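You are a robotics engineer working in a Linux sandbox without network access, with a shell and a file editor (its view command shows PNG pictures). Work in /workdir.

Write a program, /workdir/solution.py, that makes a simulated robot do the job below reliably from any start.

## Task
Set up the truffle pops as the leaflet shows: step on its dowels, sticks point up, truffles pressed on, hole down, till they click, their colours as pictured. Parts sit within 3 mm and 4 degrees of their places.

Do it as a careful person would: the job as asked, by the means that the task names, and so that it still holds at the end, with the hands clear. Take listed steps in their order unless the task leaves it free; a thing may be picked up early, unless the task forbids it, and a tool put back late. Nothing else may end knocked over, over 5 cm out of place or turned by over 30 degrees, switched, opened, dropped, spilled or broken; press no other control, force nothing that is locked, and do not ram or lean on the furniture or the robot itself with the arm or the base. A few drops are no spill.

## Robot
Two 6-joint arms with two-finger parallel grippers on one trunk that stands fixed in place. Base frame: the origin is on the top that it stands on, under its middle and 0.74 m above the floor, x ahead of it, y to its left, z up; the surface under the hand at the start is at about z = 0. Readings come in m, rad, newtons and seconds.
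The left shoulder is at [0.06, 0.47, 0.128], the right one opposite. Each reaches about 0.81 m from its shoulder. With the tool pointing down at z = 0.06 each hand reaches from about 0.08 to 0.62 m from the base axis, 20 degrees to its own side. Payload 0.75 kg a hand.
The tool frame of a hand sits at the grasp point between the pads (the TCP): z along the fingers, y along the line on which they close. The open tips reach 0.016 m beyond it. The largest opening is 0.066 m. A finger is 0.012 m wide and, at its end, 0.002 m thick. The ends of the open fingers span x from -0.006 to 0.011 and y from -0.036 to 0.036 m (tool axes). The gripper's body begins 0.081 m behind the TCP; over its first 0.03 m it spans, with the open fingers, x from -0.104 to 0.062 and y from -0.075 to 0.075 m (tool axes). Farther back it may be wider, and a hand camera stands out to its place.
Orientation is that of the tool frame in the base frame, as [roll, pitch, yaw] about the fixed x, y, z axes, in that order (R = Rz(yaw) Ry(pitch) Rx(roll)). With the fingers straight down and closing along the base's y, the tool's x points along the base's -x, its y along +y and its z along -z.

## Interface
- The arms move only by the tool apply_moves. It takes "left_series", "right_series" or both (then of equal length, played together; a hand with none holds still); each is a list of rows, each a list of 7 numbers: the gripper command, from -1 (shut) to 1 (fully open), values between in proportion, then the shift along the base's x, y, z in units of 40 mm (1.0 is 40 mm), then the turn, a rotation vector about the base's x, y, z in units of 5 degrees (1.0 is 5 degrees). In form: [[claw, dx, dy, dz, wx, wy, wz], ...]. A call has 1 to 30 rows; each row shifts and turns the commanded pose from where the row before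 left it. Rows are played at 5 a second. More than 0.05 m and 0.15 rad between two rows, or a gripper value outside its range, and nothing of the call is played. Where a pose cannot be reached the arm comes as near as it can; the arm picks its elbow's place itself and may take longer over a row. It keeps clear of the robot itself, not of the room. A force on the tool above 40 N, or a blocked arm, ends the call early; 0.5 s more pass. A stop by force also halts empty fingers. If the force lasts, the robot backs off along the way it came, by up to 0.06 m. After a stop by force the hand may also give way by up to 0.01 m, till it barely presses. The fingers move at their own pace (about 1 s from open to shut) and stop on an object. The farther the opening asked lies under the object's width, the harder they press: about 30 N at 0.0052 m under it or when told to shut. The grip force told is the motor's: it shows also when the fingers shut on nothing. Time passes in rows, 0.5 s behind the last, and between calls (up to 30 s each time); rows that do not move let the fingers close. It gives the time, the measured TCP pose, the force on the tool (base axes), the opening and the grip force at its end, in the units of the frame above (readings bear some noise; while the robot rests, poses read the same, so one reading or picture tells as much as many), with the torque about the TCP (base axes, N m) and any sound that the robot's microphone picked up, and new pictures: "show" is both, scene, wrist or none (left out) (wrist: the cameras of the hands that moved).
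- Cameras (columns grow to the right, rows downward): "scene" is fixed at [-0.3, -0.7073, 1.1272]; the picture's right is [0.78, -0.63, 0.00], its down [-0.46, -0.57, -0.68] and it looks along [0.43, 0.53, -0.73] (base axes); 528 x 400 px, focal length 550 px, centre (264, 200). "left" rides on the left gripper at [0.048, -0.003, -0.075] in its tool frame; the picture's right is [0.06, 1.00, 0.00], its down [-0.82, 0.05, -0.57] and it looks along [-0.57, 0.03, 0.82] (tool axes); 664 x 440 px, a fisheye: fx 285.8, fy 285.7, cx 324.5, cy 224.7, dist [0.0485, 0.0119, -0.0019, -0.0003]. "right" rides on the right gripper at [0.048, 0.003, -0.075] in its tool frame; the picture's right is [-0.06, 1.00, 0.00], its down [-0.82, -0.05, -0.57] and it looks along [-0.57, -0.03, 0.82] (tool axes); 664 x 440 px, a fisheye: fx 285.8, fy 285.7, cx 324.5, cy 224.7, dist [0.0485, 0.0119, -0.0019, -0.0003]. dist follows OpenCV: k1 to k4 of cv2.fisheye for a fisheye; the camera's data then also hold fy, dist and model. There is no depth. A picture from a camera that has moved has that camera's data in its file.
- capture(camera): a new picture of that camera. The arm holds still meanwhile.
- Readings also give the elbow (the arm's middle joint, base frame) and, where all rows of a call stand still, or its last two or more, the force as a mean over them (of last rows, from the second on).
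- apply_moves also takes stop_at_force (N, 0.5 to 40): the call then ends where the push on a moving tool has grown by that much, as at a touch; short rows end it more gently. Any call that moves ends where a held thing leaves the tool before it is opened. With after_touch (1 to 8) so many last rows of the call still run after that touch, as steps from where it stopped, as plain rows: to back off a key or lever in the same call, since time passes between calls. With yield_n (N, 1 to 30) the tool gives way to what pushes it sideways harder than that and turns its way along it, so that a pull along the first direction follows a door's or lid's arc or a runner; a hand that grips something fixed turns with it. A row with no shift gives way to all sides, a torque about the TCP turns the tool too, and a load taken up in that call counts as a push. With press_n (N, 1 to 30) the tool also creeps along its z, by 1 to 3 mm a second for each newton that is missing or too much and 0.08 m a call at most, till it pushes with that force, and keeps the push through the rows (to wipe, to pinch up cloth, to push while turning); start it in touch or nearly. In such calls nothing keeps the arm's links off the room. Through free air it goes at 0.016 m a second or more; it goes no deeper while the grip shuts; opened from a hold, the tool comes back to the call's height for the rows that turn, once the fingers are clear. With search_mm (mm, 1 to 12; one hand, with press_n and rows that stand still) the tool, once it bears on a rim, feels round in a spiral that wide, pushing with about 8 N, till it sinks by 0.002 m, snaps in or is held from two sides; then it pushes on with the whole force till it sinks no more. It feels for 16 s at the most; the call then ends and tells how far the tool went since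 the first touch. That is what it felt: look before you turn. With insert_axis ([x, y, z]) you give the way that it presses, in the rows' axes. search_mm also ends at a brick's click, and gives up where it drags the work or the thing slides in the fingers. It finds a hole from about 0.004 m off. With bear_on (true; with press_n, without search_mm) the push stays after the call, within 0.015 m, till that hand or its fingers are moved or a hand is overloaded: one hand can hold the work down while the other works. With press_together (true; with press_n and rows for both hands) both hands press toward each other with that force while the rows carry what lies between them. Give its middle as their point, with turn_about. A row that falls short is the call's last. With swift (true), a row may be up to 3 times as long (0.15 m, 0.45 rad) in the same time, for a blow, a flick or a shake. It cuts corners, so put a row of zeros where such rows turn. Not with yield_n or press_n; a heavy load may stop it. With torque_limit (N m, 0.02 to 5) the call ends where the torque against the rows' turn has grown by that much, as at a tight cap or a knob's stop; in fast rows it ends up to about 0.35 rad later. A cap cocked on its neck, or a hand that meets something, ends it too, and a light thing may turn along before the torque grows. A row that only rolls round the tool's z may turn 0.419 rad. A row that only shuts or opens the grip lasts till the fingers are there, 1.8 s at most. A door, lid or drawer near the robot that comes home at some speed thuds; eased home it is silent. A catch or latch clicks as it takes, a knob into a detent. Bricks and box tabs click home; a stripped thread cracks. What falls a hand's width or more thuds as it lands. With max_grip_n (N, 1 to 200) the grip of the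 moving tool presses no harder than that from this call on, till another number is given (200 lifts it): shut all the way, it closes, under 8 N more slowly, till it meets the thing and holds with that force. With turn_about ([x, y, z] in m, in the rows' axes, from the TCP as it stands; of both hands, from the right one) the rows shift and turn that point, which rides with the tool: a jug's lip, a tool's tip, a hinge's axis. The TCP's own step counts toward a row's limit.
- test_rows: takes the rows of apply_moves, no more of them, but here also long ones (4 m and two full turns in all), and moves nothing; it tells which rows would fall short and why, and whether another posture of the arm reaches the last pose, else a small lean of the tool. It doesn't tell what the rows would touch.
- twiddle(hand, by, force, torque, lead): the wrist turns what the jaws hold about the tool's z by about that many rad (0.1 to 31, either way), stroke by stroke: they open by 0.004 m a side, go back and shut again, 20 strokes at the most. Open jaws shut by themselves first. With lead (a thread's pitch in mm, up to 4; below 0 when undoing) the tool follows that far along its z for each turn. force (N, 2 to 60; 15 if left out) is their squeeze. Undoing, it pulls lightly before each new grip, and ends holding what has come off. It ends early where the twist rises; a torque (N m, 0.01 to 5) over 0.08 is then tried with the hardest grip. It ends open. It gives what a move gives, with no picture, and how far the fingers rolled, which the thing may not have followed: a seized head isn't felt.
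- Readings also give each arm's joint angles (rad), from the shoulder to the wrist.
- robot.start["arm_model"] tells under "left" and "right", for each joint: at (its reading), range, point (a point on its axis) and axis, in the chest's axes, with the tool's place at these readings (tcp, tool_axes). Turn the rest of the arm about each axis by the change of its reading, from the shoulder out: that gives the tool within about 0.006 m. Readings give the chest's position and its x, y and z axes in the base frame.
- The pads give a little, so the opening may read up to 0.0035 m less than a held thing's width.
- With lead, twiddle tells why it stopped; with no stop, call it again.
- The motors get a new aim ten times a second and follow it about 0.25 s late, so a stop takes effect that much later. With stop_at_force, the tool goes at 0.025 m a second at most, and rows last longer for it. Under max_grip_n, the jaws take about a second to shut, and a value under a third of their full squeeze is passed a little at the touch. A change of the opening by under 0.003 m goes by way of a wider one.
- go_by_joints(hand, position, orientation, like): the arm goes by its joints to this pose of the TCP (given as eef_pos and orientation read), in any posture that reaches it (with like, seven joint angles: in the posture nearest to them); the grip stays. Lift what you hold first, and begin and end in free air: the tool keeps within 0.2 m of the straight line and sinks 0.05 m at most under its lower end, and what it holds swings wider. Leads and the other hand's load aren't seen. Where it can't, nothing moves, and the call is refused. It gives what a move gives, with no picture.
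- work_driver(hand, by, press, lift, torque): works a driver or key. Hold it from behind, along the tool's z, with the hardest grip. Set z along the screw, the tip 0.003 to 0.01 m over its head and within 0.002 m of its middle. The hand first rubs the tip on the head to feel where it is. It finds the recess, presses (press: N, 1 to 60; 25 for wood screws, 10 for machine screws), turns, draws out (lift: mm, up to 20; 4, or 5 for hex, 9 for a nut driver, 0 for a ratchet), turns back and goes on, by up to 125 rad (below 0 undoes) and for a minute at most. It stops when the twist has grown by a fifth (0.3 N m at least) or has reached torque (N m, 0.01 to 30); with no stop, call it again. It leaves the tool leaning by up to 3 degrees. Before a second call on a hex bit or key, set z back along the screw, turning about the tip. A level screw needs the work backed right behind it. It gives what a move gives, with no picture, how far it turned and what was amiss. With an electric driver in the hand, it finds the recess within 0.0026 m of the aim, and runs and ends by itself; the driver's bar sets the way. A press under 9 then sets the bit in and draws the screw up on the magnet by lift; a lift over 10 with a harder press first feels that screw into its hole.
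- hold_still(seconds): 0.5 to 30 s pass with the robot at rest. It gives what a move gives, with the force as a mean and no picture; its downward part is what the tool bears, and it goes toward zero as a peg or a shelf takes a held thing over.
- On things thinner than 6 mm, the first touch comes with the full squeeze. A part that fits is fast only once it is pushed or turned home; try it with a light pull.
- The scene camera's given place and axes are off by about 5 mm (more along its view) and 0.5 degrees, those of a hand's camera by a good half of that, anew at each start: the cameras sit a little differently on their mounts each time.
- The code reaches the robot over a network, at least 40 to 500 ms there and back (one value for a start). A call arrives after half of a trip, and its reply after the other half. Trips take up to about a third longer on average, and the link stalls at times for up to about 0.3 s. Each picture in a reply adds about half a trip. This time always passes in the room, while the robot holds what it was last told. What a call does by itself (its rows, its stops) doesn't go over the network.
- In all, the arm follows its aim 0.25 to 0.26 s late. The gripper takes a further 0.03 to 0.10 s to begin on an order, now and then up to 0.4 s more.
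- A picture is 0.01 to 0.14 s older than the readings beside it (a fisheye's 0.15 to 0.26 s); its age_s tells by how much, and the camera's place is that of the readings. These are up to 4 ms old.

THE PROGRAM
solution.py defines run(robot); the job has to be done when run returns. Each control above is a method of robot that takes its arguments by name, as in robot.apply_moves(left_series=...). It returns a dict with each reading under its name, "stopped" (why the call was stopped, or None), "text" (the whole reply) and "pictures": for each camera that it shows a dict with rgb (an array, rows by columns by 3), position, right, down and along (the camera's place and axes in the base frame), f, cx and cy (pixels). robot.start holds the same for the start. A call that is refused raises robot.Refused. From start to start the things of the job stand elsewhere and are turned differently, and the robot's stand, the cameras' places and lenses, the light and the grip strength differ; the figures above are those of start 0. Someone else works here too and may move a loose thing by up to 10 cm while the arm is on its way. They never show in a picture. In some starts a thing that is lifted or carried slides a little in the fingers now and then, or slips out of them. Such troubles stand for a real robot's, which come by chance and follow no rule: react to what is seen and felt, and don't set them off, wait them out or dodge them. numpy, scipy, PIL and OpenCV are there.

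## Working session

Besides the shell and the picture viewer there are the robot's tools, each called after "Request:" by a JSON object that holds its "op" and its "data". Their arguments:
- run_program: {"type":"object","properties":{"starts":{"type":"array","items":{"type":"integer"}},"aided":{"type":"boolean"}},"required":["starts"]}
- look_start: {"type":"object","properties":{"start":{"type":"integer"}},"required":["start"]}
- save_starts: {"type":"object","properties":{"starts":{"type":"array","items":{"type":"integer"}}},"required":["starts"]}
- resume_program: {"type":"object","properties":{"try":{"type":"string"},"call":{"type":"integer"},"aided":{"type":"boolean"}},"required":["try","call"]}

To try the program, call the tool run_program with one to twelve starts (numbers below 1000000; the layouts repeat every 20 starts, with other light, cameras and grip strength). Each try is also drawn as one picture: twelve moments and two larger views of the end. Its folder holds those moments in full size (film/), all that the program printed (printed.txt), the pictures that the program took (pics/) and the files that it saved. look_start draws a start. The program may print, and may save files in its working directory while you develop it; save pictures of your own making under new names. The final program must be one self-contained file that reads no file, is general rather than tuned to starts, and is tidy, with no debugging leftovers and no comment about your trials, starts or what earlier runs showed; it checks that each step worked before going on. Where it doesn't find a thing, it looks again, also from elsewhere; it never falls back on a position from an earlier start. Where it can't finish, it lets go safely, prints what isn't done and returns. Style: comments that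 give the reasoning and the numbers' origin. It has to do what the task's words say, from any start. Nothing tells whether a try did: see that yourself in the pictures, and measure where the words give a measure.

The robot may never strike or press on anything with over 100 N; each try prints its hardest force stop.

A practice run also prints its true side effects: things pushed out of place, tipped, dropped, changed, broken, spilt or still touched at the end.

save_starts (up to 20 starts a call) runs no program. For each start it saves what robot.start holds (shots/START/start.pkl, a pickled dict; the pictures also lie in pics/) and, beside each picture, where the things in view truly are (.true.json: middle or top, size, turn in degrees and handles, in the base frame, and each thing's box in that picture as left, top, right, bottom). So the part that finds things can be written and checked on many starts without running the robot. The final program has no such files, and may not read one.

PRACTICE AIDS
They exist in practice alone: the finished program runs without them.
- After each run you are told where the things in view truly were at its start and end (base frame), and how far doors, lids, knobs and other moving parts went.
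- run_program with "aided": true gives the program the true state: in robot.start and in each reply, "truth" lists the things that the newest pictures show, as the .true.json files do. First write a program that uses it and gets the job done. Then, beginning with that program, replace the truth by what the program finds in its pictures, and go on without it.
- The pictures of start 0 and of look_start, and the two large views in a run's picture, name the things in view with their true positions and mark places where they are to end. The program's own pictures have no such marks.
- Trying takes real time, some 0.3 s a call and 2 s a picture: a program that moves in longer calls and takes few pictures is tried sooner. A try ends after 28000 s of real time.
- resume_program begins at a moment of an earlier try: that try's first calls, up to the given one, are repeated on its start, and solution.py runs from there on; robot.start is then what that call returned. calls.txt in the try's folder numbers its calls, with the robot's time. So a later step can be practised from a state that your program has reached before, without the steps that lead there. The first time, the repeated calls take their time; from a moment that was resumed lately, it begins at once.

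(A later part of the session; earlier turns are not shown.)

```bash
cd /workdir && cat src/40_shapes.py
```

```text
# ---------------------------------------------------------------------------
# The parts. Sizes are those of the kit, measured with the hand cameras. A block's frame lies
# in the middle of its top, x along its length.
# ---------------------------------------------------------------------------

BOARD_Z = 0.014                          # top of the white board on the counter
SIZE = {"stand": np.array([0.220, 0.110, 0.022]),
        "step": np.array([0.220, 0.044, 0.030]),
        "holder": np.array([0.162, 0.0825, 0.030])}
TOP_Z = {"stand": 0.040, "step": 0.044, "holder": 0.044}
COLOUR = {"stand": "blue", "step": "blue", "holder": "wood"}
COLUMNS = (-0.081, -0.027, 0.027, 0.081)  # the stick holes of both rows
DOWELS = (-0.054, 0.054)
ROW_Y = 0.029                            # dowels on the +y side, the lower holes opposite
DOWEL_HEIGHT = 0.014
STEP_SEAT = pose([0, ROW_Y, SIZE["step"][2]])
MOUTH = 0.0008                           # a hole looks dark from under its chamfer on
STICK_LENGTH, STICK_RADIUS, POINT_RADIUS = 0.100, 0.0025, 0.001
DEPTH = {"stand": 0.018, "holder": 0.024}  # of their holes
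TRUFFLE_RADIUS = 0.0163
THROAT_RADIUS = 0.0140                   # its hole looks dark from this near its middle on
# The eight places in the stand's frame, as the leaflet reads: the step's row, then the lower.
PLACES = np.array([[x, ROW_Y, SIZE["step"][2]] for x in COLUMNS] + [[x, -ROW_Y, 0] for x in COLUMNS])
SLOTS = np.array([[x, y, 0] for y in (-0.025, 0.025) for x in (-0.063, -0.021, 0.021, 0.063)])
HOLES = {"stand": PLACES, "holder": SLOTS}
STEP_HOLES = np.array([[x, 0, -MOUTH] for x in COLUMNS + DOWELS])


def step_shape(eye):
    return {"blue": block_outline(block_bounds(SIZE["step"]), eye)}, STEP_HOLES


def sticks_outline(mouths, length, eye):
    return [edge for mouth in mouths for edge in rod_outline(mouth, mouth + UP * length, STICK_RADIUS, eye)]


def stand_shape(step_on, step_above, filled):
    base, step = block_bounds(SIZE["stand"]), block_bounds(SIZE["step"], STEP_SEAT[:3, 3])

    def shape(eye):
        outline = block_outline(base, eye)
        holes = [PLACES[i] - UP * MOUTH for i in range(0 if step_on else 4, 8) if i not in filled]
        if step_on:
            outline = np.concatenate([beside(outline, step, eye), beside(block_outline(step, eye), base, eye)])
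            holes += list(carry(STEP_SEAT, STEP_HOLES[4:]))
        elif step_above:  # the step's own edge would be taken for the one that it hides
            outline = outline[outline[:, :, 1].min(axis=1) < 0]
        # The sticks lean in these loose holes, so only their lowest part counts.
        return {"blue": outline, "wood": np.array(sticks_outline(PLACES[list(filled)], 0.012, eye))}, holes
    return shape


def holder_shape(filled):
    def shape(eye):
        outline = block_outline(block_bounds(SIZE["holder"]), eye)
        return {"wood": np.array([*outline, *sticks_outline(SLOTS[list(filled)], 0.068, eye)])}, []
    return shape


def fingers_shape(opening):
    """Three edges of each finger: its end, its far inner edge and its near outer edge."""
    corners = np.array([[4.8, 0, 16], [-4.8, 0, 16], [-25.2, 5.6, -40], [4.85, 1.55, 16], [12.95, 19.6, -25]])

    def shape(eye):
        fingers = [(corners / 1000 + Y * opening / 2) * [1, side, 1] for side in (-1, 1)]
        edges = [facing(f[[[0, 1], [1, 2], [3, 4]]], eye, f.mean(axis=0)) for f in fingers]
        return {"dark": np.concatenate(edges)}, []
    return shape


def find_block(view, name, taken=None):
    """Where a block of this size and colour best fits the picture, to about a centimetre.

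    The picture is laid out on the plane of the block's top, and a rectangle that wants the
    colour inside and none round it is tried at each place and turn. `taken` is the stand's pose
    when the step, which has the same colour, is sought. Gives the pose, or None.
    """
    cell = 0.005
    x, y = np.meshgrid(np.arange(-0.02, 0.64, cell), np.arange(-0.6, 0.6, cell), indexing="ij")
    points = np.dstack([x, y, np.full_like(x, TOP_Z[name] - 0.008)])
    pixels = view.pixels(points)
    coloured = sample(view.tint(COLOUR[name]), pixels) > (0.13 if COLOUR[name] == "blue" else 0.4)
    # The black robot and the pops may hide it: they have no vote.
    grey = (sample(view.light, pixels) > 0.3 * view.white) & (sample(view.tint("warm"), pixels) < 0.12)
    votes = np.where(coloured, 1.0, -1.0 * grey) * view.shows(pixels)
    if taken is not None:
        on_stand = np.abs(carry(inv(taken), points)[..., :2]) < SIZE["stand"][:2] / 2 + 0.01
        votes[on_stand.all(axis=2)] = -1
    u, v = np.mgrid[-28:29, -28:29] * cell
    best, found = 0.35, None
    for yaw in np.arange(0, 180, 4) * DEG:
        beyond = np.maximum(np.abs(u * np.cos(yaw) + v * np.sin(yaw)) - SIZE[name][0] / 2,
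                            np.abs(v * np.cos(yaw) - u * np.sin(yaw)) - SIZE[name][1] / 2)
        inside, around = 1.0 * (beyond < 0), 1.0 * ((beyond > 0.005) & (beyond < 0.025))
        score = cv2.filter2D(votes, -1, inside) - 0.5 * cv2.filter2D(np.maximum(votes, 0), -1, around)
        score = cv2.GaussianBlur(score, (0, 0), 1) / inside.sum()
        if score.max() > best:
            best, at = score.max(), np.unravel_index(score.argmax(), score.shape)
            found = pose([x[at], y[at], TOP_Z[name]], turn(UP * yaw))
    return found


def stick_match(view, frame, feet, ways, buried=0.0, shaded=False):
    """The contrast, up to 1, at the sides, the point and the foot of sticks that are tried out.

    Feet and directions are given in `frame`, which itself is given in the camera's. Between the
    fingers the point is `shaded`, and shows by its darkness more than by its colour.
    """
    feet, ways = carry(frame, feet), ways @ frame[:3, :3].T
    side = unit(np.cross(ways, feet))
    tips, near = feet + ways * STICK_LENGTH, np.cross(ways, side)
    colour = view.tint("tan")
    at_point = colour - 0.5 * np.log(view.light + 5) if shaded else colour

    def contrast(image, points, outward):
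        step = outward * norm(points, axis=-1, keepdims=True) * 1.3 / view.focal[0]
        inner, outer = (sample(image, view.project(points + k * step)) for k in (-1, 1))
        return np.tanh((inner - outer) / 0.3) * view.shows(view.project(points))

    def flanks(image, lengths):
        radii = np.interp(lengths, [0.092, STICK_LENGTH], [STICK_RADIUS, POINT_RADIUS])[:, None]
        axis = feet[:, None] + ways[:, None] * lengths[:, None]
        return sum(contrast(image, axis + radii * s[:, None], s[:, None]).mean(axis=1) for s in (side, -side)) / 2

    # From above, the point's far rim and the foot's near rim end the outline. The foot may be
    # seen against a black hole, into which a mere share of colour would spread.
    point = np.minimum(contrast(at_point, tips - near * POINT_RADIUS, unit(np.cross(tips, side))),
                       flanks(at_point, np.array([0.095, 0.097, 0.099])))
    foot = contrast(view.shade["tan"] / (0.4 * view.white), feet + near * STICK_RADIUS, unit(np.cross(side, feet)))
    return flanks(colour, np.linspace(buried + 0.005, 0.090, 11)), point, foot


class Stick:
    """A stick's pose fitted near a guess (camera frame; origin at the foot, z to the point).

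    It may have slid along itself, and swung about the place `pivot` above its foot. `ranges`
    are those of grid: the lean toward x and y, and the slide.
    """

    def __init__(self, view, guess, pivot, ranges, buried=0.0, shaded=False):
        tried = grid(*ranges)
        ways = unit(np.c_[tried[:, :2], np.ones(len(tried))])
        feet = UP * pivot + ways * (tried[:, 2:] - pivot)
        sides, point, foot = stick_match(view, guess, feet, ways, buried, shaded)
        oddness = norm(tried / [0.1, 0.1, 0.01], axis=1)
        best = np.argmax(sides + 0.4 * point + (0 if buried else 0.4 * foot) - 0.04 * oddness)
        self.pose = guess @ pose(feet[best], turn_between(UP, ways[best]))
        self.sides, self.point, self.foot = sides[best], point[best], foot[best]


def flavour_of(rgb):
    """Name a colour by where its green lies between its red and blue, whatever the light."""
    red, green, blue = rgb
    hue = (red - green) / max(red - blue, 1.0)
    return "almond" if hue < 0.56 else "cocoa" if hue < 1.02 else "raspberry"


class Ball:
    """A truffle's outline fitted near a guess (camera frame): its middle, cover and flavour."""

    def __init__(self, view, guess, reach):
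        rays, inward = view.edges("warm")
        way, radius = unit(guess), np.arcsin(min(0.9, TRUFFLE_RADIUS / norm(guess)))
        near = angle(rays, way) < radius + 2 * reach / view.focal[0]
        rays, inward = rays[near], inward[near]
        self.middle, self.cover, self.flavour = guess, 0.0, None
        for gate in np.geomspace(reach, 0.8 + 5 * radius, 7) / view.focal[0]:
            toward = unit(way - rays * (rays @ way)[:, None])
            miss = angle(rays, way) - radius
            good = (np.abs(miss) < gate) & (np.sum(toward * inward, axis=1) > 0.85)
            if good.sum() < 10:
                return
            slope = np.c_[toward, -np.ones(len(rays))][good]
            change = np.linalg.solve(slope.T @ slope + np.diag([0.1, 0.1, 0.1, 2.0])
                                     + 1e3 * np.outer(np.r_[way, 0], np.r_[way, 0]), -slope.T @ miss[good])
            way, radius = unit(way + change[:3]), max(radius + change[3], 0.005)
        self.middle = way * TRUFFLE_RADIUS / np.sin(radius)
        self.cover = len(np.unique(np.floor(heading(toward[good].T) / (15 * DEG)))) / 24
        disc = np.concatenate([circle(12) * share for share in (0.25, 0.5, 0.7)])
        disc = view.project(way) + disc * radius * view.focal
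        warm = sample(view.tint("warm"), disc) > 0.15
        if warm.mean() > 0.6:
            self.flavour = flavour_of(np.median(sample(view.soft, disc)[warm], axis=0))

    def hole(self, view):
        """The way that its hole faces, in the camera's frame, or None if it isn't on this side.

        A hole is about half as bright as all of a ring round it. The almond's flecks are
        lighter, and a finger in front of the truffle would darken the ring too.
        """
        red = cv2.GaussianBlur(view.rgb[..., 0], (0, 0), 0.0007 * view.focal[0] / norm(self.middle))
        flat = grid((0.9, 45), (0.9, 45))
        flat = flat[norm(flat, axis=1) < 0.9]
        ways = np.c_[flat, -np.sqrt(1 - np.sum(flat ** 2, axis=1))] @ turn_between(UP, self.middle).T
        across = unit(np.cross(ways, X))

        def ring(radius, opening):
            rim = circle(12) @ np.stack([across, np.cross(ways, across)], axis=1)
            points = ways[:, None] * np.cos(opening * DEG) + rim * np.sin(opening * DEG)
            return sample(red, view.project(self.middle + radius * points))

        core, around = ring(THROAT_RADIUS, 6).mean(axis=1), ring(0.0148, 24)
        share = (core + 2) / (around.min(axis=1) + 2)
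        best = share.argmin()
        self.darkness = share[best]  #DEV
        if share[best] > 0.72:
            return None
        weight = np.maximum(0.6 * core[best] + 0.4 * around[best].min() - core, 0)
        return unit((weight * (angle(ways, ways[best]) < 20 * DEG)) @ ways)


class Skin:
    """The flecks on the near side of a held truffle, which tell how it turns in the fingers."""

    CELLS = 45  # to a radius: about the picture's own grain

    def __init__(self, view, frame):
        self.frame, self.axes = frame.copy(), turn_between(UP, frame[:3, 3])
        flat = grid((1, self.CELLS), (1, self.CELLS)).reshape(2 * self.CELLS + 1, -1, 2)
        self.ways = np.dstack([flat, -np.sqrt(np.maximum(1 - np.sum(flat ** 2, axis=2), 0))])
        pixels = view.project(frame[:3, 3] + TRUFFLE_RADIUS * self.ways @ self.axes.T)
        inside = 1.0 * (norm(flat / [0.75, 0.86], axis=2) < 1)  # clear of the fingers
        flecks = np.log(sample(view.rgb.sum(axis=2), pixels) + 15) * inside

        def blurred(image, by):
            return cv2.GaussianBlur(image, (0, 0), by) / (cv2.GaussianBlur(inside, (0, 0), by) + 1e-6) * inside

        flecks = blurred(flecks, 1.3)  # without the grain
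        for _ in range(2):  # and without the shading
            flecks -= blurred(flecks, 3.6)
        self.flecks = np.tanh(flecks / (4 * np.median(np.abs(flecks[inside > 0]))))

    def axes_in(self, later):
        """The truffle's axes when it shows the later skin, or None if no turn gives that."""
        near = (self.ways[..., 2] < -0.6) & (self.flecks != 0)
        best = np.eye(3)
        for half, count, spacing in ((36, 12, 7), (3, 6, 2)):
            ways, flecks = self.ways[near][::spacing], self.flecks[near][::spacing]
            tried = Rotation.from_rotvec(grid((half, count), (half, count), (half / 2, count // 2)) * DEG).as_matrix() @ best
            cells = np.rint((tried[:, :2] @ ways.T + 1) * self.CELLS).astype(int)
            match = unit(later.flecks[cells[:, 0], cells[:, 1]]) @ unit(flecks)
            best = tried[match.argmax()]
        self.match = match.max()  #DEV
        if match.max() < 0.3:  # unrelated skins come up to this by chance
            return None
        return later.axes @ best @ self.axes.T @ self.frame[:3, :3]


def find_truffles(view, height=0.027):
    """The truffles lying in a picture, as (middle in the base frame, Ball)."""
    rays, inward = view.edges("warm")
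    eye, axes = view.frame[:3, 3], view.frame[:3, :3]
    ways = rays
    for _ in range(2):  # each edge point votes for a middle one radius inward
        distance = (eye[2] - height) / np.maximum(-ways @ axes[2], 0.05)
        ways = unit(rays + inward * (TRUFFLE_RADIUS / distance)[:, None])
    votes = (ways * distance[:, None])[distance < 0.55]
    found = []
    while len(votes):
        tree = KDTree(votes)
        rim = 2 * np.pi * TRUFFLE_RADIUS * view.focal[0] / norm(votes, axis=1)
        share = tree.query_ball_point(votes, 0.005, return_length=True) / rim
        if share.max() < 0.25:
            break
        guess = votes[share.argmax()]
        votes = votes[norm(votes - guess, axis=1) > 0.015]
        ball = Ball(view, guess, 5)
        middle = carry(view.frame, ball.middle)
        # Its size tells its distance: a printed one or a dowel would hang in the air or be buried.
        if ball.flavour and ball.cover > 0.45 and abs(middle[2] - height) < 0.018 + 0.07 * eye[2]:
            way = unit(middle - eye)
            found.append((eye + way * (height - eye[2]) / way[2], ball))
    return found


def read_leaflet(view):
    """The eight flavours in the panel FROM ABOVE and the panel's middle, or None.

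    That panel is the one blue patch that encloses eight coloured discs. It shows the step's
    row on top, so its left to right is the stand's x.
    """
    blue = (view.tint("blue") > 0.09).astype(np.uint8)
    for outline in cv2.findContours(blue, cv2.RETR_EXTERNAL, cv2.CHAIN_APPROX_SIMPLE)[0]:
        hull = cv2.convexHull(outline)
        area = cv2.contourArea(hull)
        if area < 600:
            continue
        panel = cv2.fillConvexPoly(np.zeros_like(blue), hull, 1)
        _, labels, boxes, middles = cv2.connectedComponentsWithStats(panel * (view.tint("warm") > 0.1))
        discs = np.array([i for i in range(1, len(boxes)) if boxes[i, cv2.CC_STAT_AREA] > area / 120])
        if len(discs) != 8:
            continue
        rays = view.rays(middles[discs]) @ view.frame[:3, :3].T
        left, high = rays[:, 1] / rays[:, 0], rays[:, 2] / rays[:, 0]
        order = np.concatenate([row[np.argsort(-left[row])] for row in np.argsort(-high).reshape(2, 4)])
        seen = np.c_[left, high][order]
        mapping = cv2.findHomography(seen, PLACES[:, :2].copy())[0]
        if mapping is None or np.abs(cv2.perspectiveTransform(seen[None], mapping) - PLACES[:, :2]).max() > 0.004:
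            continue
        core = circle(8) * np.sqrt(area) * 0.03
        ahead = 0.067 / (seen[::4, 0] - seen[3::4, 0]).mean()  # a printed row is 67 mm long
        return ([flavour_of(sample(view.soft, middles[i] + core).mean(axis=0)) for i in discs[order]],
                view.frame[:3, 3] + ahead * np.r_[1, seen.mean(axis=0)])
    return None
```

```bash
cd /workdir && cat src/50_arm.py src/60_room.py
```

```text
# ---------------------------------------------------------------------------
# What is known: the arms' errors and the blocks' poses, in one Kalman filter
# ---------------------------------------------------------------------------

HANDS = ("left", "right")


class Belief:
    """Each picture of a block corrects both the block's pose and the arm that took it.

    The hands lie up to 6 degrees from their readings. That is put down to an offset of each
    joint, sag under gravity, an offset of the tool, play in the gears and the reading's noise.
    """

    OFFSET, SAG, TOOL, PLAY, NOISE = (slice(6 * i, 6 * i + 6) for i in range(5))
    ARM_SPREAD = np.r_[np.array([1, 1, 1, 2.5, 1.5, 2.5]) * DEG,
                       [1e-6, 0.015, 0.015, 0.015, 0.02, 1e-6],
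                       [0.001] * 3, [0.4 * DEG] * 3,
                       np.array([0.1, 0.08, 0.1, 0.4, 0.4, 0.25]) * DEG,
                       [0.0003] * 3, [0.08 * DEG] * 3]
    PAD_X = 0.0029  # the middle of the pads, which is the tool's origin here, from the given TCP

    def __init__(self, chains):
        self.chains = chains
        self.part = {hand: slice(30 * i, 30 * i + 30) for i, hand in enumerate(HANDS)}
        self.part.update({name: slice(60 + 6 * i, 66 + 6 * i) for i, name in enumerate(SIZE)})
        self.spread = np.diag(np.r_[self.ARM_SPREAD, self.ARM_SPREAD, np.ones(18)] ** 2)
        self.errors = {hand: np.zeros(30) for hand in HANDS}
        for errors in self.errors.values():
            errors[self.TOOL][0] = self.PAD_X
        self.blocks = {}

    def _joint_errors(self, hand, joints):
        errors, lever = self.errors[hand], self.chains[hand].forward(joints)[1][2]
        return errors[self.OFFSET] + errors[self.PLAY] - errors[self.SAG] * lever

    def tool(self, hand, joints):
        """Where the tool truly is at these joint readings."""
        flange = self.chains[hand].forward(joints + self._joint_errors(hand, joints))[0]
        return flange @ nudge(self.errors[hand][self.TOOL] + self.errors[hand][self.NOISE])

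    def joints(self, hand, tool):
        """The motors' angles at which the tool truly has this pose."""
        joints = self.chains[hand].joints(tool @ inv(nudge(self.errors[hand][self.TOOL])))
        return joints - self._joint_errors(hand, joints)

    def moved(self, hand, way):
        """The play is new after some 10 cm of travel, the noise at every reading."""
        keep = np.ones(len(self.spread))
        mine = keep[self.part[hand]]
        mine[self.PLAY], mine[self.NOISE] = np.exp(-(way + 0.002) / 0.1), 0
        self.errors[hand] *= mine
        self.spread *= np.outer(keep, keep)
        self.spread[self.part[hand], self.part[hand]] += np.diag((1 - mine ** 2) * self.ARM_SPREAD ** 2)

    def place(self, name, frame):
        """Begin anew with a block that was found roughly; it lies about level."""
        part = self.part[name]
        self.blocks[name] = frame
        self.spread[part, :] = self.spread[:, part] = 0
        self.spread[part, part] = np.diag(np.square([0.012, 0.012, 0.001, 0.8 * DEG, 0.8 * DEG, 5 * DEG]))

    def touched(self, name, times=1.0):
        """The block may have slid a little, or rocked on the board's edge."""
        part = self.part[name]
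        self.spread[part, part] += np.diag(np.square(times * np.r_[0.001, 0.001, 0.0002, 0.6 * DEG, 0.3 * DEG, 0.5 * DEG]))

    def fit(self, arm, view, name, shape):
        """Fit a block to the arm's newest picture; nothing is learnt from it yet."""
        block, tool = self.blocks[name], arm.tool
        jacobian = self.chains[arm.hand].forward(arm.joints)[1]
        own_axes = np.kron(np.eye(2), tool[:3, :3])
        lever = np.eye(6)
        lever[:3, 3:] = np.cross(block[:3, 3] - tool[:3, 3], np.eye(3))
        effect = np.zeros((6, len(self.spread)))
        effect[:, self.part[name]] = np.eye(6)
        effect[:, self.part[arm.hand]] = -np.kron(np.eye(2), block[:3, :3].T) @ lever @ np.hstack(
            [jacobian, -jacobian * jacobian[2], own_axes, jacobian, own_axes])
        spread = effect @ self.spread @ effect.T
        guess = inv(view.frame) @ block
        doubt = np.sqrt(np.diag(spread)[:3].max() + 0.01 * np.diag(spread)[3:].max())
        fit = Fit(view, shape, guess, spread, min(45, 6 + 3 * doubt * view.focal[0] / norm(guess[:3, 3])))
        fit.gain, fit.learnt = self.spread @ effect.T @ inv(spread), spread - fit.spread
        return fit

    def learn(self, fit):
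        change = fit.gain @ fit.change
        self.spread -= fit.gain @ fit.learnt @ fit.gain.T
        self.spread = (self.spread + self.spread.T) / 2
        for hand in HANDS:
            self.errors[hand] += change[self.part[hand]]
        for name in self.blocks:
            self.blocks[name] = self.blocks[name] @ nudge(change[self.part[name]])


# ---------------------------------------------------------------------------
# Moving an arm
# ---------------------------------------------------------------------------

WIDEST = 0.066


class Setback(Exception):
    """A step didn't work out; the job lets go safely, looks again and tries anew."""


def between(start, end, share, hand_length=0.2):
    """A pose on the way from one to another. The wrist goes straight, so it stays in reach."""
    axes = turn(share * turn_of(end[:3, :3] @ start[:3, :3].T)) @ start[:3, :3]
    wrists = [frame[:3, 3] - hand_length * frame[:3, 2] for frame in (start, end)]
    return pose(wrists[0] + share * (wrists[1] - wrists[0]) + hand_length * axes[:, 2], axes)


def path_through(frames, pace):
    """Poses at most `pace` and 0.11 rad apart, from behind the first frame to the last."""
    path = []
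    for start, end in zip(frames, frames[1:]):
        change = nudge_of(inv(start) @ end)
        count = int(np.ceil(max(norm(change[:3]) / pace, norm(change[3:]) / 0.11, 1e-9)))
        path += [between(start, end, (i + 1) / count) for i in range(count)]
    return path


class Arm:
    """One arm with its gripper and camera. All its poses are true ones, not readings."""

    # A joint stays put till its command is this far ahead (friction over stiffness), in rad.
    SLACK = np.array([5.0, 8.5, 7.5, 2.0, 2.0, 1.5]) / 1000
    STIFFNESS = 160  # N m / rad
    PLAY = np.array([4.0, 0, 0, 10, 8, 4]) / 1000  # a motor turns this far before its link follows

    def __init__(self, robot, hand, belief):
        self.robot, self.hand, self.belief = robot, hand, belief
        self.chain, self.side = belief.chains[hand], 1 if hand == "left" else -1
        self.grip, self.view = 1.0, View(robot.start["pictures"][hand])
        self.cast = self.view.cast
        self._take(robot.start)
        self.command, self.load, self.clicks = self.reading, None, 0
        # The given mount is some millimetres off; find_mount mends that.
        self.mount = pose(-X * belief.PAD_X) @ inv(self.reading) @ self.view.frame

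    def _take(self, reply):
        def read(name):
            return np.array(reply[f"{self.hand}_{name}"], float)
        self.reading = pose(read("eef_pos"), Rotation.from_euler("xyz", read("orientation")).as_matrix())
        self.joints = self.chain.joints(self.reading)
        self.opening = float(read("opening"))
        self.force = read("contact_force")  #DEV

    @property
    def tool(self):
        return self.belief.tool(self.hand, self.joints)

    @property
    def camera(self):
        return self.tool @ self.mount

    def look(self):
        """A picture, with fresh readings since a resting arm still creeps a little."""
        self._play([[self.grip] + [0.0] * 6], look=True)
        return self.view

    def find_mount(self, view):
        """Fit the camera's place on the hand to the open fingers' outline."""
        doubt = np.diag(np.square([0.004] * 3 + [0.3 * DEG] * 3))
        fit = Fit(view, fingers_shape(self.opening), inv(self.mount), doubt, 35)
        found = fit.support[[1, 2, 4, 5]].min() > 60
        if found:
            self.mount = inv(fit.pose)
        return found

    def _play(self, rows, look=False):
        """Play rows in calls of 30. A stop of any kind is a setback."""
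        for first in range(0, len(rows), 30):
            show = "wrist" if look and first + 30 >= len(rows) else "none"
            try:
                reply = self.robot.apply_moves(**{f"{self.hand}_series": rows[first:first + 30]}, show=show)
            except self.robot.Refused as refusal:
                self.command = self.reading
                raise Setback(f"a move was refused ({refusal})") from refusal
            before = self.reading
            self._take(reply)
            way = nudge_of(inv(before) @ self.reading)
            self.belief.moved(self.hand, norm(way[:3]) + 0.2 * norm(way[3:]))
            sounds = " ".join(line for line in reply["text"].splitlines() if line.startswith("heard"))
            self.clicks += "snap" in sounds or "click" in sounds
            if reply["stopped"] or "out of reach" in reply["text"]:
                self.command = self.reading  # the robot has put its command about there
                raise Setback(reply["stopped"] or f"the {self.hand} arm fell short")
        if look:
            self.view = View(reply["pictures"][self.hand], self.cast)
            self.view.frame = self.camera

    def _send(self, joint_path, look=False):
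        """Command a series of joint angles."""
        frames = [self.command] + [self.chain.forward(joints)[0] for joints in joint_path]
        frames = frames[:1] + path_through(frames, 0.045)
        self.command = frames[-1]
        self._play([[self.grip, *((b[:3, 3] - a[:3, 3]) / 0.04).tolist(),
                     *(turn_of(b[:3, :3] @ a[:3, :3].T) / (5 * DEG)).tolist()]
                    for a, b in zip(frames, frames[1:])], look)

    def go(self, *waypoints, pace=0.035, look=False, free=True):
        """Move through poses and come to rest at the last, `pace` m a row.

        Each joint's command leads by its slack; the last row takes the lead away, or the arm
        would creep on. Where a move through `free` air ends tells where the robot's command
        lies, which no reading gives.
        """
        path = path_through([self.tool, *waypoints], pace)
        joints = np.array([self.belief.joints(self.hand, frame) for frame in [self.tool] + path])
        led = joints[1:] + self.SLACK * np.clip(np.diff(joints, axis=0) * len(path) / 0.002, -1, 1)
        self._send([*led, led[-1], joints[-1]], look)
        if free:
            far_off = norm(self.reading[:3, 3] - self.command[:3, 3]) > 0.004
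            self.command = between(self.command, self.reading, 0.8 if far_off else 0.4)

    def come_down(self, target, trust):
        """Reach a pose from a little above it, each joint always from the same side, and look.

        Friction and play then err alike every time, so the next go can make up for this one's
        miss; since moves also scatter by 0.5 mm, it makes up for the share `trust` of it.
        """
        joints = np.array([self.belief.joints(self.hand, raised(target, h)) for h in (0.009, 0.006, 0.003, 0)])
        side = np.where(joints[-1] - joints[0] > -0.001, 1, -1)
        back, lead = joints[0] - side * (self.PLAY + 2 * self.SLACK), side * self.SLACK
        self._send([back, back, joints[0], *(joints[1:] + lead)], look=True)
        self.command = self.chain.forward(joints[-1] + lead + trust * (self.joints - joints[-1]))[0]

    def sink(self, depth, newtons=0.0, look=True):
        """Go on straight down, and then press. The joints keep their lead, so the hand doesn't stray.

        To press, each joint's command goes ahead by its share of the load. A command that
        merely lay lower would also drag the hand toward the shoulder.
        """
        path = [self.chain.joints(raised(self.command, -d)) for d in np.linspace(0, depth, int(depth / 0.003) + 2)]
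        bend = self.chain.forward(self.joints)[1][2] / self.STIFFNESS
        self._send(path[1:] + [path[-1] - bend * n for n in np.linspace(0, newtons, int(newtons) + 2)[1:]], look)

    def ease(self):
        """Take the load off without moving."""
        self._send([self.joints])

    def set_grip(self, opening, look=False):
        self.grip = float(np.clip(2 * opening / WIDEST - 1, -1, 1))
        if look or abs(opening - self.opening) > 0.001:
            self._play([[self.grip] + [0.0] * 6] * 2, look)

# ---------------------------------------------------------------------------
# Keeping clear of things
# ---------------------------------------------------------------------------


def hand_boxes(opening):
    """The hand as boxes (lowest and highest corner) in the tool's frame.

    Measured in side views from the other hand: wedge-shaped fingers, their carriages, the rail,
    the small camera, the large housing opposite it, and the wrist.
    """
    depth = np.array([16, 8, 0, -10, -20, -30, -40, -57]) / 1000
    width = np.array([7.5, 10.5, 14, 18, 22, 26, 31]) / 1000
    thickness = np.array([5, 8.5, 13, 17.5, 21.5, 25, 28]) / 1000
    boxes = []
    for side in (-1, 1):
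        for near, far, x, y in [*zip(depth, depth[1:], width, thickness), (-0.057, -0.081, 0.022, 0.030)]:
            across = sorted([side * opening / 2, side * (opening / 2 + y)])
            boxes.append([[-x, across[0], far], [x, across[1], near]])
    boxes += [[[-0.038, -0.077, -0.115], [0.028, 0.077, -0.081]],
              [[0.028, -0.012, -0.096], [0.064, 0.012, -0.070]],
              [[-0.115, -0.026, -0.160], [-0.038, 0.026, -0.103]],
              [[-0.040, -0.040, -0.230], [0.040, 0.040, -0.115]]]
    return np.array(boxes)


def beads(points, radius):
    """Obstacles are balls: rows of x, y, z and radius."""
    points = np.reshape(points, (-1, 3))
    return np.c_[points, np.full(len(points), radius)]


def block_beads(frame, size):
    steps = [np.linspace(-s / 2, s / 2, int(s / 0.011) + 2) for s in size[:2]]
    return beads(carry(frame, [[x, y, 0] for x in steps[0] for y in steps[1]]), 0.001)


def stick_beads(foot):
    return beads(carry(foot, np.outer(np.linspace(0.002, STICK_LENGTH - 0.002, 13), UP)), STICK_RADIUS)


def lowest(tool, boxes):
    """The height of the lowest corner of boxes that ride on the tool."""
    return tool[2, 3] + (boxes * tool[2, :3]).min(axis=1).sum(axis=1).min()


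def clearance(tool, boxes, obstacles):
    """The least gap between boxes that ride on the tool and the obstacles, up to 3 cm."""
    local = carry(inv(tool), obstacles[:, :3])
    near = np.all((local > boxes[:, 0].min(axis=0) - 0.045) & (local < boxes[:, 1].max(axis=0) + 0.045), axis=1)
    outside = np.maximum(boxes[:, 0] - local[near, None], local[near, None] - boxes[:, 1])
    gaps = norm(np.maximum(outside, 0), axis=2) + np.minimum(outside.max(axis=2), 0) - obstacles[near, 3:]
    return gaps.min(initial=0.03)


class Load:
    """What a hand holds: a step, stick or truffle, and its pose in the tool's frame.

    A truffle's frame lies in its middle, with the hole along -z.
    """

    # The height in its frame at which it is gripped, and how far out on the fingers that lies.
    GRIP = {"step": (-0.008, 0.0), "stick": (0.078, 0.005), "truffle": (0.0, 0.0035)}
    OPENING = {"step": 0.055, "stick": 0.019, "truffle": 0.045}  # some 6 mm to spare on each side
    WIDTH = {"step": (0.038, 0.047), "stick": (0.0015, 0.007), "truffle": (0.026, 0.035)}  # as it reads

    def __init__(self, kind, frame, flavour=None):
        self.kind, self.frame, self.flavour = kind, frame, flavour
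        self.skin = None  # a truffle's, for as long as it is sure where the hole faces

    @classmethod
    def hold(cls, kind, lean):
        """The pose in the tool's frame of an upright thing that is taken `lean` degrees aslant."""
        height, depth = cls.GRIP[kind]
        return pose(UP * depth) @ inv(pose(UP * height, tool_axes(0, lean * DEG)))

    def fills(self, opening):
        return self.WIDTH[self.kind][0] < opening < self.WIDTH[self.kind][1]

    def boxes(self):
        points, half = {"step": (grid((0.1, 4), (0.008, 1), (0, 0)) - UP * 0.015, 0.015),
                        "stick": (grid((0, 0), (0, 0), (0.047, 5)) + UP * 0.05, 0.004),
                        "truffle": (np.zeros((1, 3)), 0.014)}[self.kind]
        return carry(self.frame, points)[:, None] + [[-half], [half]]
```

```bash
cd /workdir && cat src/70_bench.py
```

```text
# ---------------------------------------------------------------------------
# The bench: what lies where, looking for it, and getting about
# ---------------------------------------------------------------------------

ALL_ROUND = np.arange(0, 360, 15) * DEG
NO_WAY = (-np.inf, None)
SPOTS = grid((0.14, 7), (0.3, 15), (0, 0)) + [0.31, 0, BOARD_Z]  # where a truffle might be laid down


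class Truffle:
    def __init__(self, middle, flavour, hole=-UP):
        self.middle, self.flavour, self.hole = middle, flavour, hole
        self.misses = 0


class Bench:
    def __init__(self, robot):
        self.robot = robot
        chest = robot.start["chest position"]
        self.belief = Belief({hand: Chain(robot.start["arm_model"][hand], chest) for hand in HANDS})
        self.arms = [Arm(robot, hand, self.belief) for hand in HANDS]
        self.blocks = self.belief.blocks
        self.step_on = False
        self.filled = {"holder": set(range(len(SLOTS))), "stand": set()}  # holes that have a stick
        self.topped = set()  # places that have a truffle
        self.truffles = []  # those that lie loose
        self.flavours, self.panel = None, np.array([0.52, 0, 0.06])  # the leaflet, near till it is read
        self.flat = np.zeros(len(SPOTS), bool)

    def other(self, arm):
        return self.arms[arm is self.arms[0]]

    def carrier(self, kind):
        return next((arm for arm in self.arms if arm.load and arm.load.kind == kind), None)

    def socket(self, name, index):
        """The pose of a stick that stands in this hole."""
        return self.blocks[name] @ pose(HOLES[name][index] - UP * DEPTH[name])

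    def pop(self, place):
        """The pose of the truffle at this place: the point reaches 1 mm past its middle."""
        return self.socket("stand", place) @ pose(UP * (STICK_LENGTH - 0.001))

    def shape(self, name):
        return {"stand": stand_shape(self.step_on, self.carrier("step"), self.filled["stand"]),
                "step": step_shape, "holder": holder_shape(self.filled["holder"])}[name]

    # -- getting about ------------------------------------------------------

    def obstacles(self, but=()):
        """All that a hand must miss, leaving out what it is about to touch."""
        found = {name: block_beads(frame, SIZE[name]) for name, frame in self.blocks.items()}
        if self.step_on:
            found["step"] = block_beads(self.blocks["stand"] @ STEP_SEAT, SIZE["step"])
        for name in self.filled.keys() & self.blocks.keys():
            for index in self.filled[name]:
                found[name, index] = stick_beads(self.socket(name, index))
        for place in self.topped:
            found["pop", place] = beads(self.pop(place)[:3, 3], TRUFFLE_RADIUS + 0.002)
        for truffle in self.truffles:
            found[truffle] = beads(truffle.middle, TRUFFLE_RADIUS + 0.001)
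        sheet = grid((0, 0), (0.22, 11), (0.14, 7)) + [0, 0.16, 0.08]  # the panel is its lower right corner
        found["leaflet"] = beads(self.panel + sheet + np.outer(0.005 + 0.3 * sheet[:, 2], X), 0.01)
        found["trunk"] = beads(np.outer(np.arange(0, 0.32, 0.02), UP), 0.05)
        for arm in self.arms:
            found[arm] = beads(arm.chain.shoulder + np.outer([-0.1, -0.06, -0.02, 0.02], UP), 0.07)
        return np.concatenate([balls for key, balls in found.items() if key not in but])

    @staticmethod
    def lifted(arm, frame, z):
        """The pose raised to at least z, and drawn toward the shoulder if that is out of reach."""
        frame = at_height(frame, max(z, frame[2, 3]))
        wrist = arm.chain.to_wrist(frame)
        room = np.sqrt((arm.chain.upper + arm.chain.fore - 0.008) ** 2 - wrist[2] ** 2)
        return pose(level(heading(wrist)) * min(0, room - norm(wrist[:2]))) @ frame

    def travel(self, arm, target, look=False):
        """Rise, cross and come down, at the least height that clears everything by 2 cm."""
        other, boxes = self.other(arm), hand_boxes(arm.opening)
        if arm.load:
            boxes = np.concatenate([boxes, arm.load.boxes()])
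        low, high = np.split(hand_boxes(other.opening), 2, axis=1)
        other_hand = carry(other.tool, low + (high - low) * (0.5 + grid(*[(0.5, 1)] * 3)))
        obstacles = np.concatenate([self.obstacles(), beads(other_hand, 0.012)])
        start, routes = arm.tool, []
        for z in np.arange(min(start[2, 3], target[2, 3], 0.26), 0.29, 0.02):
            crossing = arm.chain.swing(self.lifted(arm, start, z), self.lifted(arm, target, z))
            # A truffle, 5 cm high at most, may lie anywhere by now.
            gap = min(min(clearance(frame, boxes, obstacles), lowest(frame, boxes) - 0.04) for frame in crossing)
            routes.append((gap - 0.02 * z, z, crossing))
            if gap > 0.02:
                break
        z, crossing = max(routes, key=lambda route: route[0])[1:]
        if max(r[0] for r in routes) < 0.005: say('   tight travel', mm(max(r[0] for r in routes) + 0.02 * z))  #DEV
        rise, fall = ([self.lifted(arm, frame, h) for h in np.arange(frame[2, 3], z, 0.03)] for frame in (start, target))
        arm.go(*rise[1:], *crossing[::3], crossing[-1], *fall[:0:-1], target, look=look)

    def park(self, arm):
        rest = pose([0.30, arm.side * 0.42, 0.23], tool_axes(-arm.side * 12 * DEG, 10 * DEG))
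        if norm(rest[:3, 3] - arm.tool[:3, 3]) > 0.03:
            self.travel(arm, rest)

    def best_turn(self, arm, frame, hold, opening, obstacles, turns=ALL_ROUND, watching=None):
        """How to turn a thing about the z of its pose `frame`, if the tool has it at `hold`.

        Gives the merit and the turn. Merit is the hand's gap to the obstacles, up to 12 mm, less
        a little for a stretched, leaning or twisted arm and for a poor view of the block that it
        is `watching`.
        """
        boxes, best = hand_boxes(opening), NO_WAY
        obstacles = obstacles[norm(obstacles[:, :2] - frame[:2, 3], axis=1) < 0.24]
        for by in turns:
            tool = frame @ spun(by) @ inv(hold)
            spare = min(arm.chain.spare(tool), arm.chain.spare(raised(tool, 0.06)))
            if spare <= 0:
                continue
            elbow, spin = arm.chain.joints(tool)[[2, 5]]
            merit = 0.2 * min(spare, 0.02) - 0.002 * abs(spin) - 0.006 * angle(tool[:3, 2], -UP)
            merit -= 0.05 * max(0, 0.95 - elbow)  # straighter than this, its height scatters by 3 mm
            if watching:
                marks = carry(self.blocks[watching], grid((0.5, 3), (0.5, 1), (0, 0)) * SIZE[watching])
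                pixels = arm.view.project(carry(inv(tool @ arm.mount), marks))
                merit -= 0.015 * max(0, 0.45 - np.mean(arm.view.shows(pixels) & (pixels[:, 1] < 190)))
            if merit + 0.012 > best[0]:
                gap = min(clearance(raised(tool, h), boxes, obstacles) for h in (0, 0.015, 0.035, 0.06))
                gap = min(gap, lowest(tool, boxes[boxes[:, 1, 2] < -0.025]) - BOARD_Z - 0.008)  # over the tray's rim
                if gap > 0.001 and merit + min(gap, 0.012) > best[0]:
                    best = merit + min(gap, 0.012), spun(by)
        return best

    # -- looking --------------------------------------------------------------

    def viewpoint(self, arm, point, height, lean=0, swing=0):
        """A pose whose camera, `height` above `point`, sees it just above the fingertips.

        The hand is swung about the vertical, and tipped toward the point till that is in reach.
        """
        outward = heading(point - arm.chain.shoulder)
        for tip in sorted(np.arange(-48, 64, 4) * DEG, key=abs):
            axes = turn(level(outward - np.pi / 2) * tip) @ tool_axes(outward + arm.side * swing * DEG, lean * DEG)
            sight = axes @ [-np.sin(12 * DEG), 0, np.cos(12 * DEG)]
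            tool = pose(point + sight * height / sight[2] - axes @ arm.mount[:3, 3], axes)
            if arm.chain.spare(tool) > 0.005:
                return tool
        raise Setback(f"the {arm.hand} hand can't look at {point.round(2)}")

    def peer(self, arm, point, height, lean=0, swing=0):
        """Look at a point from above, from higher up if something stands in the hand's way."""
        self.park(self.other(arm))
        for height in np.arange(height, height + 0.16, 0.03):
            tool = self.viewpoint(arm, point, height, lean, swing)
            if clearance(tool, hand_boxes(arm.opening), self.obstacles()) > 0.02:
                break
        self.travel(arm, tool, look=True)

    def free_arm(self, point):
        """The empty hand that is nearest to a point, opened so that its fingers hide little."""
        arm = min(self.arms, key=lambda arm: (arm.load is not None, norm(point - arm.chain.shoulder)))
        arm.set_grip(WIDEST)
        return arm

    def fit(self, arm, name):
        """A block fitted to the arm's newest picture, and how many spots on it show bare board."""
        fit = self.belief.fit(arm, arm.view, name, self.shape(name))
        top = grid((1, 10), (1, 3), (0, 0)) * (SIZE[name] / 2 - 0.003)
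        fit.bare = arm.view.grey(arm.view.project(carry(fit.pose, top))).sum()
        return fit

    def sight(self, arm, name, least=0):
        """Learn from the arm's newest picture where a block is. False if it isn't there."""
        fit = self.fit(arm, name)
        good = fit.edge_count >= least and fit.surprise < 7 and fit.bare < 7
        if not good or fit.bare > 2: say('   sight', name, good, 'bare', fit.bare, 'edges', fit.edge_count, 'surprise', round(fit.surprise, 1)); note('sight', arm.view, name=name, T=fit.pose)  #DEV
        if good:
            self.belief.learn(fit)
            arm.view.frame = arm.camera
        return good

    def rough(self, view, name):
        """Begin anew with a block where a picture shows it, facing as it did before."""
        frame = find_block(view, name, self.blocks.get("stand") if name == "step" else None)
        if frame is not None:
            backward = frame[:3, 0] @ self.blocks.get(name, frame)[:3, 0] < 0
            self.belief.place(name, frame @ spun(np.pi * backward))
        return frame is not None

    def recognise(self, arm, name):
        """Find a block afresh in the arm's newest picture.

        A neighbour of its colour may draw the rough find along its length, so shifts are tried
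        too. The holes tell the bare stand's front.
        """
        def likeness(frame):
            self.blocks[name] = frame
            fit = self.fit(arm, name)
            return fit.edge_count + 50 * fit.hole_count - 20 * fit.bare - 5 * fit.surprise

        if not self.rough(arm.view, name):
            return False
        turns = (0, np.pi) if name == "stand" and not self.step_on else (0,)
        self.blocks[name] = max([self.blocks[name] @ pose(X * shift) @ spun(by)
                                 for shift in (0, 0.02, -0.02, 0.045, -0.045) for by in turns], key=likeness)
        if name != "holder" and not self.step_on and self.fit(arm, name).hole_count < 4:
            return False
        return self.sight(arm, name, least=250)

    def sweep(self):
        """Look down on the whole bench, strip by strip; yields the arm after each picture."""
        for arm in self.arms[::-1]:
            if arm.load is None:
                self.park(self.other(arm))
                arm.set_grip(WIDEST)
                for x, y in ((0.16, 0.1), (0.29, 0.1), (0.42, 0.14), (0.44, 0.38), (0.33, 0.38), (0.29, 0.36)):
                    lean = -12 if x < 0.3 < y else 2  # back toward its own foot, which it can't hover over
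                    self.travel(arm, pose([x, arm.side * y, 0.23], tool_axes(0, lean * DEG)), look=True)
                    yield arm

    def locate(self, name):
        """Find a block: where it was last, where the scene camera shows it, then everywhere."""
        def seen_closely():
            for _ in range(3):
                middle, length = self.blocks[name][:3, 3], self.blocks[name][:3, 0]
                arm = self.free_arm(middle)
                # The picture is wide and low, so the block should lie across it.
                across = (heading(length) - heading(middle - arm.chain.shoulder)) % np.pi - np.pi / 2
                self.peer(arm, middle, 0.24, swing=arm.side * np.clip(across / DEG, -70, 70))
                found = self.recognise(arm, name)
                if norm(self.blocks[name][:3, 3] - middle) < 0.04:
                    return found
            return False

        if name in self.blocks and seen_closely():
            return
        if self.rough(self.scene(), name) and seen_closely():
            return
        if not any(self.rough(arm.view, name) and seen_closely() for arm in self.sweep()):
            raise Setback(f"the {name} isn't to be seen")

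    def scene(self):
        for arm in self.arms:
            self.park(arm)
        return View(self.robot.capture(camera="scene")["pictures"]["scene"])

    def note_truffles(self, view):
        """Bring the list of loose truffles up to date with a picture."""
        def steep(point):
            return angle(point - view.frame[:3, 3], -UP) < 50 * DEG

        patch = grid((0.008, 1), (0.008, 1), (0, 0))
        self.truffles = [truffle for truffle in self.truffles
                         if not (steep(truffle.middle) and view.grey(view.pixels(truffle.middle + patch)).all())]
        for middle, ball in find_truffles(view):
            by_size = carry(view.frame, ball.middle)
            on_block = any(np.all(np.abs(carry(inv(frame), by_size)[:2]) < SIZE[name][:2] / 2 + 0.005)
                           for name, frame in self.blocks.items())
            if steep(middle) and middle[0] < self.panel[0] + 0.02 and (not on_block or ball.cover > 0.7):
                middle = by_size if on_block else middle
                known = [t for t in self.truffles if t.flavour == ball.flavour and norm((t.middle - middle)[:2]) < 0.028]
                if known:
                    known[0].middle = middle
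                else:
                    self.truffles.append(Truffle(middle, ball.flavour))

    def search(self, enough):
        """Note the truffles, the flat free spots and the leaflet, strip by strip, till `enough()`."""
        for arm in self.sweep():
            view = arm.view
            self.note_truffles(view)
            pixels = view.pixels(SPOTS[:, None] + grid((0.03, 3), (0.03, 3), (0, 0)))
            smooth = sample(ndimage.maximum_filter(view.roughness(), 11), pixels) < 0.025
            self.flat |= np.all(view.grey(pixels) & smooth, axis=1)
            self.flavours, self.panel = read_leaflet(view) or (self.flavours, self.panel)
            if enough():
                return True
        return False

    def survey(self):
        """Find the blocks, learn both arms' errors on the stand, and read the leaflet."""
        for arm in self.arms:
            mounted = arm.find_mount(View(self.robot.start["pictures"][arm.hand]))
            self.park(arm)
            if not arm.find_mount(arm.look()) and not mounted:
                raise Setback(f"the {arm.hand} camera doesn't show its fingers")
        scene = self.scene()
        for name in SIZE:
            self.rough(scene, name)
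        for name in ("holder", "stand", "step"):
            self.locate(name)
        for arm in self.arms:
            for height, lean, swing in ((0.2, 0, 70), (0.15, 25, 30), (0.17, 10, -35)):
                self.peer(arm, self.blocks["stand"][:3, 3], height, lean, swing)
                self.sight(arm, "stand", least=150) or self.recognise(arm, "stand")
                self.note_truffles(arm.view)
        self.search(lambda: self.flavours and len(self.truffles) >= len(PLACES))
        if not self.flavours:
            raise Setback("the leaflet couldn't be read")
```

```bash
cd /workdir && cat src/80_handling.py
```

```text
# ---------------------------------------------------------------------------
# Taking things up and fitting them, by eye
# ---------------------------------------------------------------------------


class Handling(Bench):
    def watch(self, arm, name):
        """Follow a block in the arm's newest picture; it may have been nudged meanwhile."""
        if not self.sight(arm, name):
            self.belief.touched(name, 3)
            if not self.sight(arm, name):
                raise Setback(f"the {name} isn't where it was")

    def check_load(self, arm, buried=0.0):
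        """Measure in the newest picture how the load sits in the fingers: it may have slid."""
        load = arm.load
        if not load.fills(arm.opening):
            raise Setback(f"the {arm.hand} hand has no proper hold of the {load.kind}")
        frame = inv(arm.mount) @ load.frame
        if load.kind == "step":
            frame = Fit(arm.view, step_shape, frame, np.diag(np.square([0.004, 0.0005, 0.004, 0.01, 0.05, 0.01])), 25).pose
        elif load.kind == "stick":
            swing = (0, 0) if buried else (0.25, 30)
            for ranges in ((swing, (0, 0), (0.02, 20)), ((0.012, 3), (0.012, 3), (0.0015, 3))):
                pivot = carry(inv(arm.mount @ frame), UP * Load.GRIP["stick"][1])[2]
                frame = Stick(arm.view, frame, pivot, ranges, buried, shaded=True).pose
        else:
            ball = max((Ball(arm.view, frame[:3, 3], reach) for reach in (12, 45)), key=lambda ball: ball.cover)
            if ball.cover < 0.3:
                raise Setback("the truffle isn't to be seen in the fingers")
            slid = angle(ball.middle, frame[:3, 3]) > DEG
            frame[:3, 3] = ball.middle
            axes = load.skin and load.skin.axes_in(Skin(arm.view, frame))
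            if load.skin and load.skin.match < .4: say('      skin', round(load.skin.match, 2), slid)  #DEV
            if axes is not None:
                frame[:3, :3] = axes
            elif slid:
                load.skin = None
        d = nudge_of(inv(load.frame) @ arm.mount @ frame)  #DEV
        if norm(d[:3]) > .0012 or norm(d[3:]) > .02: say('   load moved', mm(d[:3]), (d[3:] / DEG).round(1)); note('load', arm.view, kind=load.kind, T=frame, T0=inv(arm.mount) @ load.frame)  #DEV
        load.frame = arm.mount @ frame

    def pick(self, arm, kind, frame, way, follow):
        """Grip a thing that has the pose `frame`, with the tool at `frame @ way`.

        `follow()` gives the thing's pose anew from the newest picture.
        """
        self.park(self.other(arm))
        arm.set_grip(Load.OPENING[kind])
        self.travel(arm, raised(frame @ way, 0.06), look=True)
        frame = follow()
        arm.go(raised(frame @ way, 0.04), raised(frame @ way, 0.01), pace=0.012, look=True)
        frame = follow()
        for _ in range(3):
            arm.go(frame @ way, pace=0.006, look=True, free=False)
            frame = follow()
            miss = inv(arm.tool) @ frame @ way
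            if np.all(np.abs(miss[:3, 3]) < [0.002, 0.0015, 0.0025]):
                break
        arm.set_grip(0, look=True)
        say('   grip', kind, 'tries', _ + 1, 'miss', mm(miss[:3, 3]), 'opening', arm.opening)  #DEV
        if not Load(kind, frame).fills(arm.opening):
            raise Setback(f"the {arm.hand} hand missed the {kind}")
        frame = follow()
        arm.load = Load(kind, inv(arm.tool) @ frame)

    def lift(self, arm, slowly):
        """Raise the load, slowly over the way that it is still in its hole."""
        start = arm.tool
        arm.go(raised(start, slowly), pace=0.005, free=False)
        arm.go(self.lifted(arm, start, start[2, 3] + 0.06), pace=0.015, look=True)
        if arm.load.kind != "stick":  # which doesn't show against the wooden holder
            self.check_load(arm)

    def hover(self, arm, seat, height):
        """Bring the load over the pose `seat()` on the stand, and see that all is as it was."""
        self.park(self.other(arm))
        target = raised(seat(), height) @ inv(arm.load.frame)
        self.travel(arm, self.lifted(arm, target, 0), look=True)
        self.belief.touched("stand", 0.5)
        self.watch(arm, "stand")
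        self.check_load(arm)

    def height_over(self, arm, seat, buried):
        """After a move in touch with the stand: how far the load still is above its seat."""
        self.belief.touched("stand")
        self.watch(arm, "stand")
        self.check_load(arm, buried)
        d = nudge_of(inv(seat()) @ arm.tool @ arm.load.frame); say('   over', mm(d[:3]), (d[3:] / DEG).round(1), arm.force, tl(arm))  #DEV
        return (inv(seat()) @ arm.tool @ arm.load.frame)[2, 3]

    def thread(self, arm, seat, entry):
        """Lower the load till hole and peg have engaged; they meet `entry` above `seat()`.

        One camera judges least well how far ahead a thing is, so further goes vary that. Gives
        the way that is left to the seat.
        """
        facing = arm.load.frame[:3, 2]
        for ahead in (0, 0, 0.0015, -0.0015, 0.003, -0.003):
            shift = pose(level(heading(-arm.tool[:3, 0])) * ahead + UP * 0.006)
            for trust, tolerance in zip((0.85, 0.6, 0.5, 0.5, 0.5, 0.5), np.geomspace(0.0005, 0.0015, 6)):
                if angle(facing, arm.load.frame[:3, 2]) > 8 * DEG:  # the hand's room was checked for less
                    raise Setback(f"the {arm.load.kind} has turned in the fingers")
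                arm.come_down(shift @ seat() @ pose(UP * entry) @ inv(arm.load.frame), trust)
                self.watch(arm, "stand")
                self.check_load(arm)
                miss = (arm.tool @ arm.load.frame)[:3, 3] - carry(shift @ seat(), UP * entry)
                say('     settle', mm(miss))  #DEV
                if norm(miss[:2]) < tolerance:
                    break
            note('thread', arm.view, kind=arm.load.kind, T=arm.tool @ arm.load.frame, seat=seat())  #DEV
            arm.sink(0.014 + max(miss[2], -0.01))
            height = self.height_over(arm, seat, entry)
            if entry - 0.004 < height < entry - 0.0015:  # it is in the chamfer
                arm.sink(0, newtons=2)
                height = self.height_over(arm, seat, entry)
            if height < entry - 0.004:
                return height
            say('   MISSED', arm.load.kind, ahead)  #DEV
            arm.go(raised(arm.tool, 0.01), pace=0.004, look=True, free=False)
            self.belief.touched("stand")
            self.check_load(arm)
        raise Setback(f"the {arm.load.kind} doesn't engage")

    def push_home(self, arm, seat, entry):
        """Thread the load and lower it to its seat, with 4 N at most: a stick slides at 5."""
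        height = self.thread(arm, seat, entry)
        for newtons, tolerance in ((1.4, 0.002), (2.5, 0.003), (4, 0.003)):
            arm.sink(max(height, 0), newtons)
            height = self.height_over(arm, seat, entry)
            if height < tolerance:
                return
            arm.go(raised(seat(), height) @ inv(arm.load.frame), pace=0.003, free=False)  # it may be cocked
        raise Setback(f"the {arm.load.kind} doesn't go right down")

    def let_go(self, arm):
        """Open without jerking the load, rise clear of it and take a picture."""
        kind, arm.load = arm.load.kind, None
        arm.ease()
        arm.set_grip(Load.OPENING[kind])
        start = arm.tool
        arm.go(raised(start, 0.035), self.lifted(arm, start, start[2, 3] + 0.06), pace=0.012, look=True)
```

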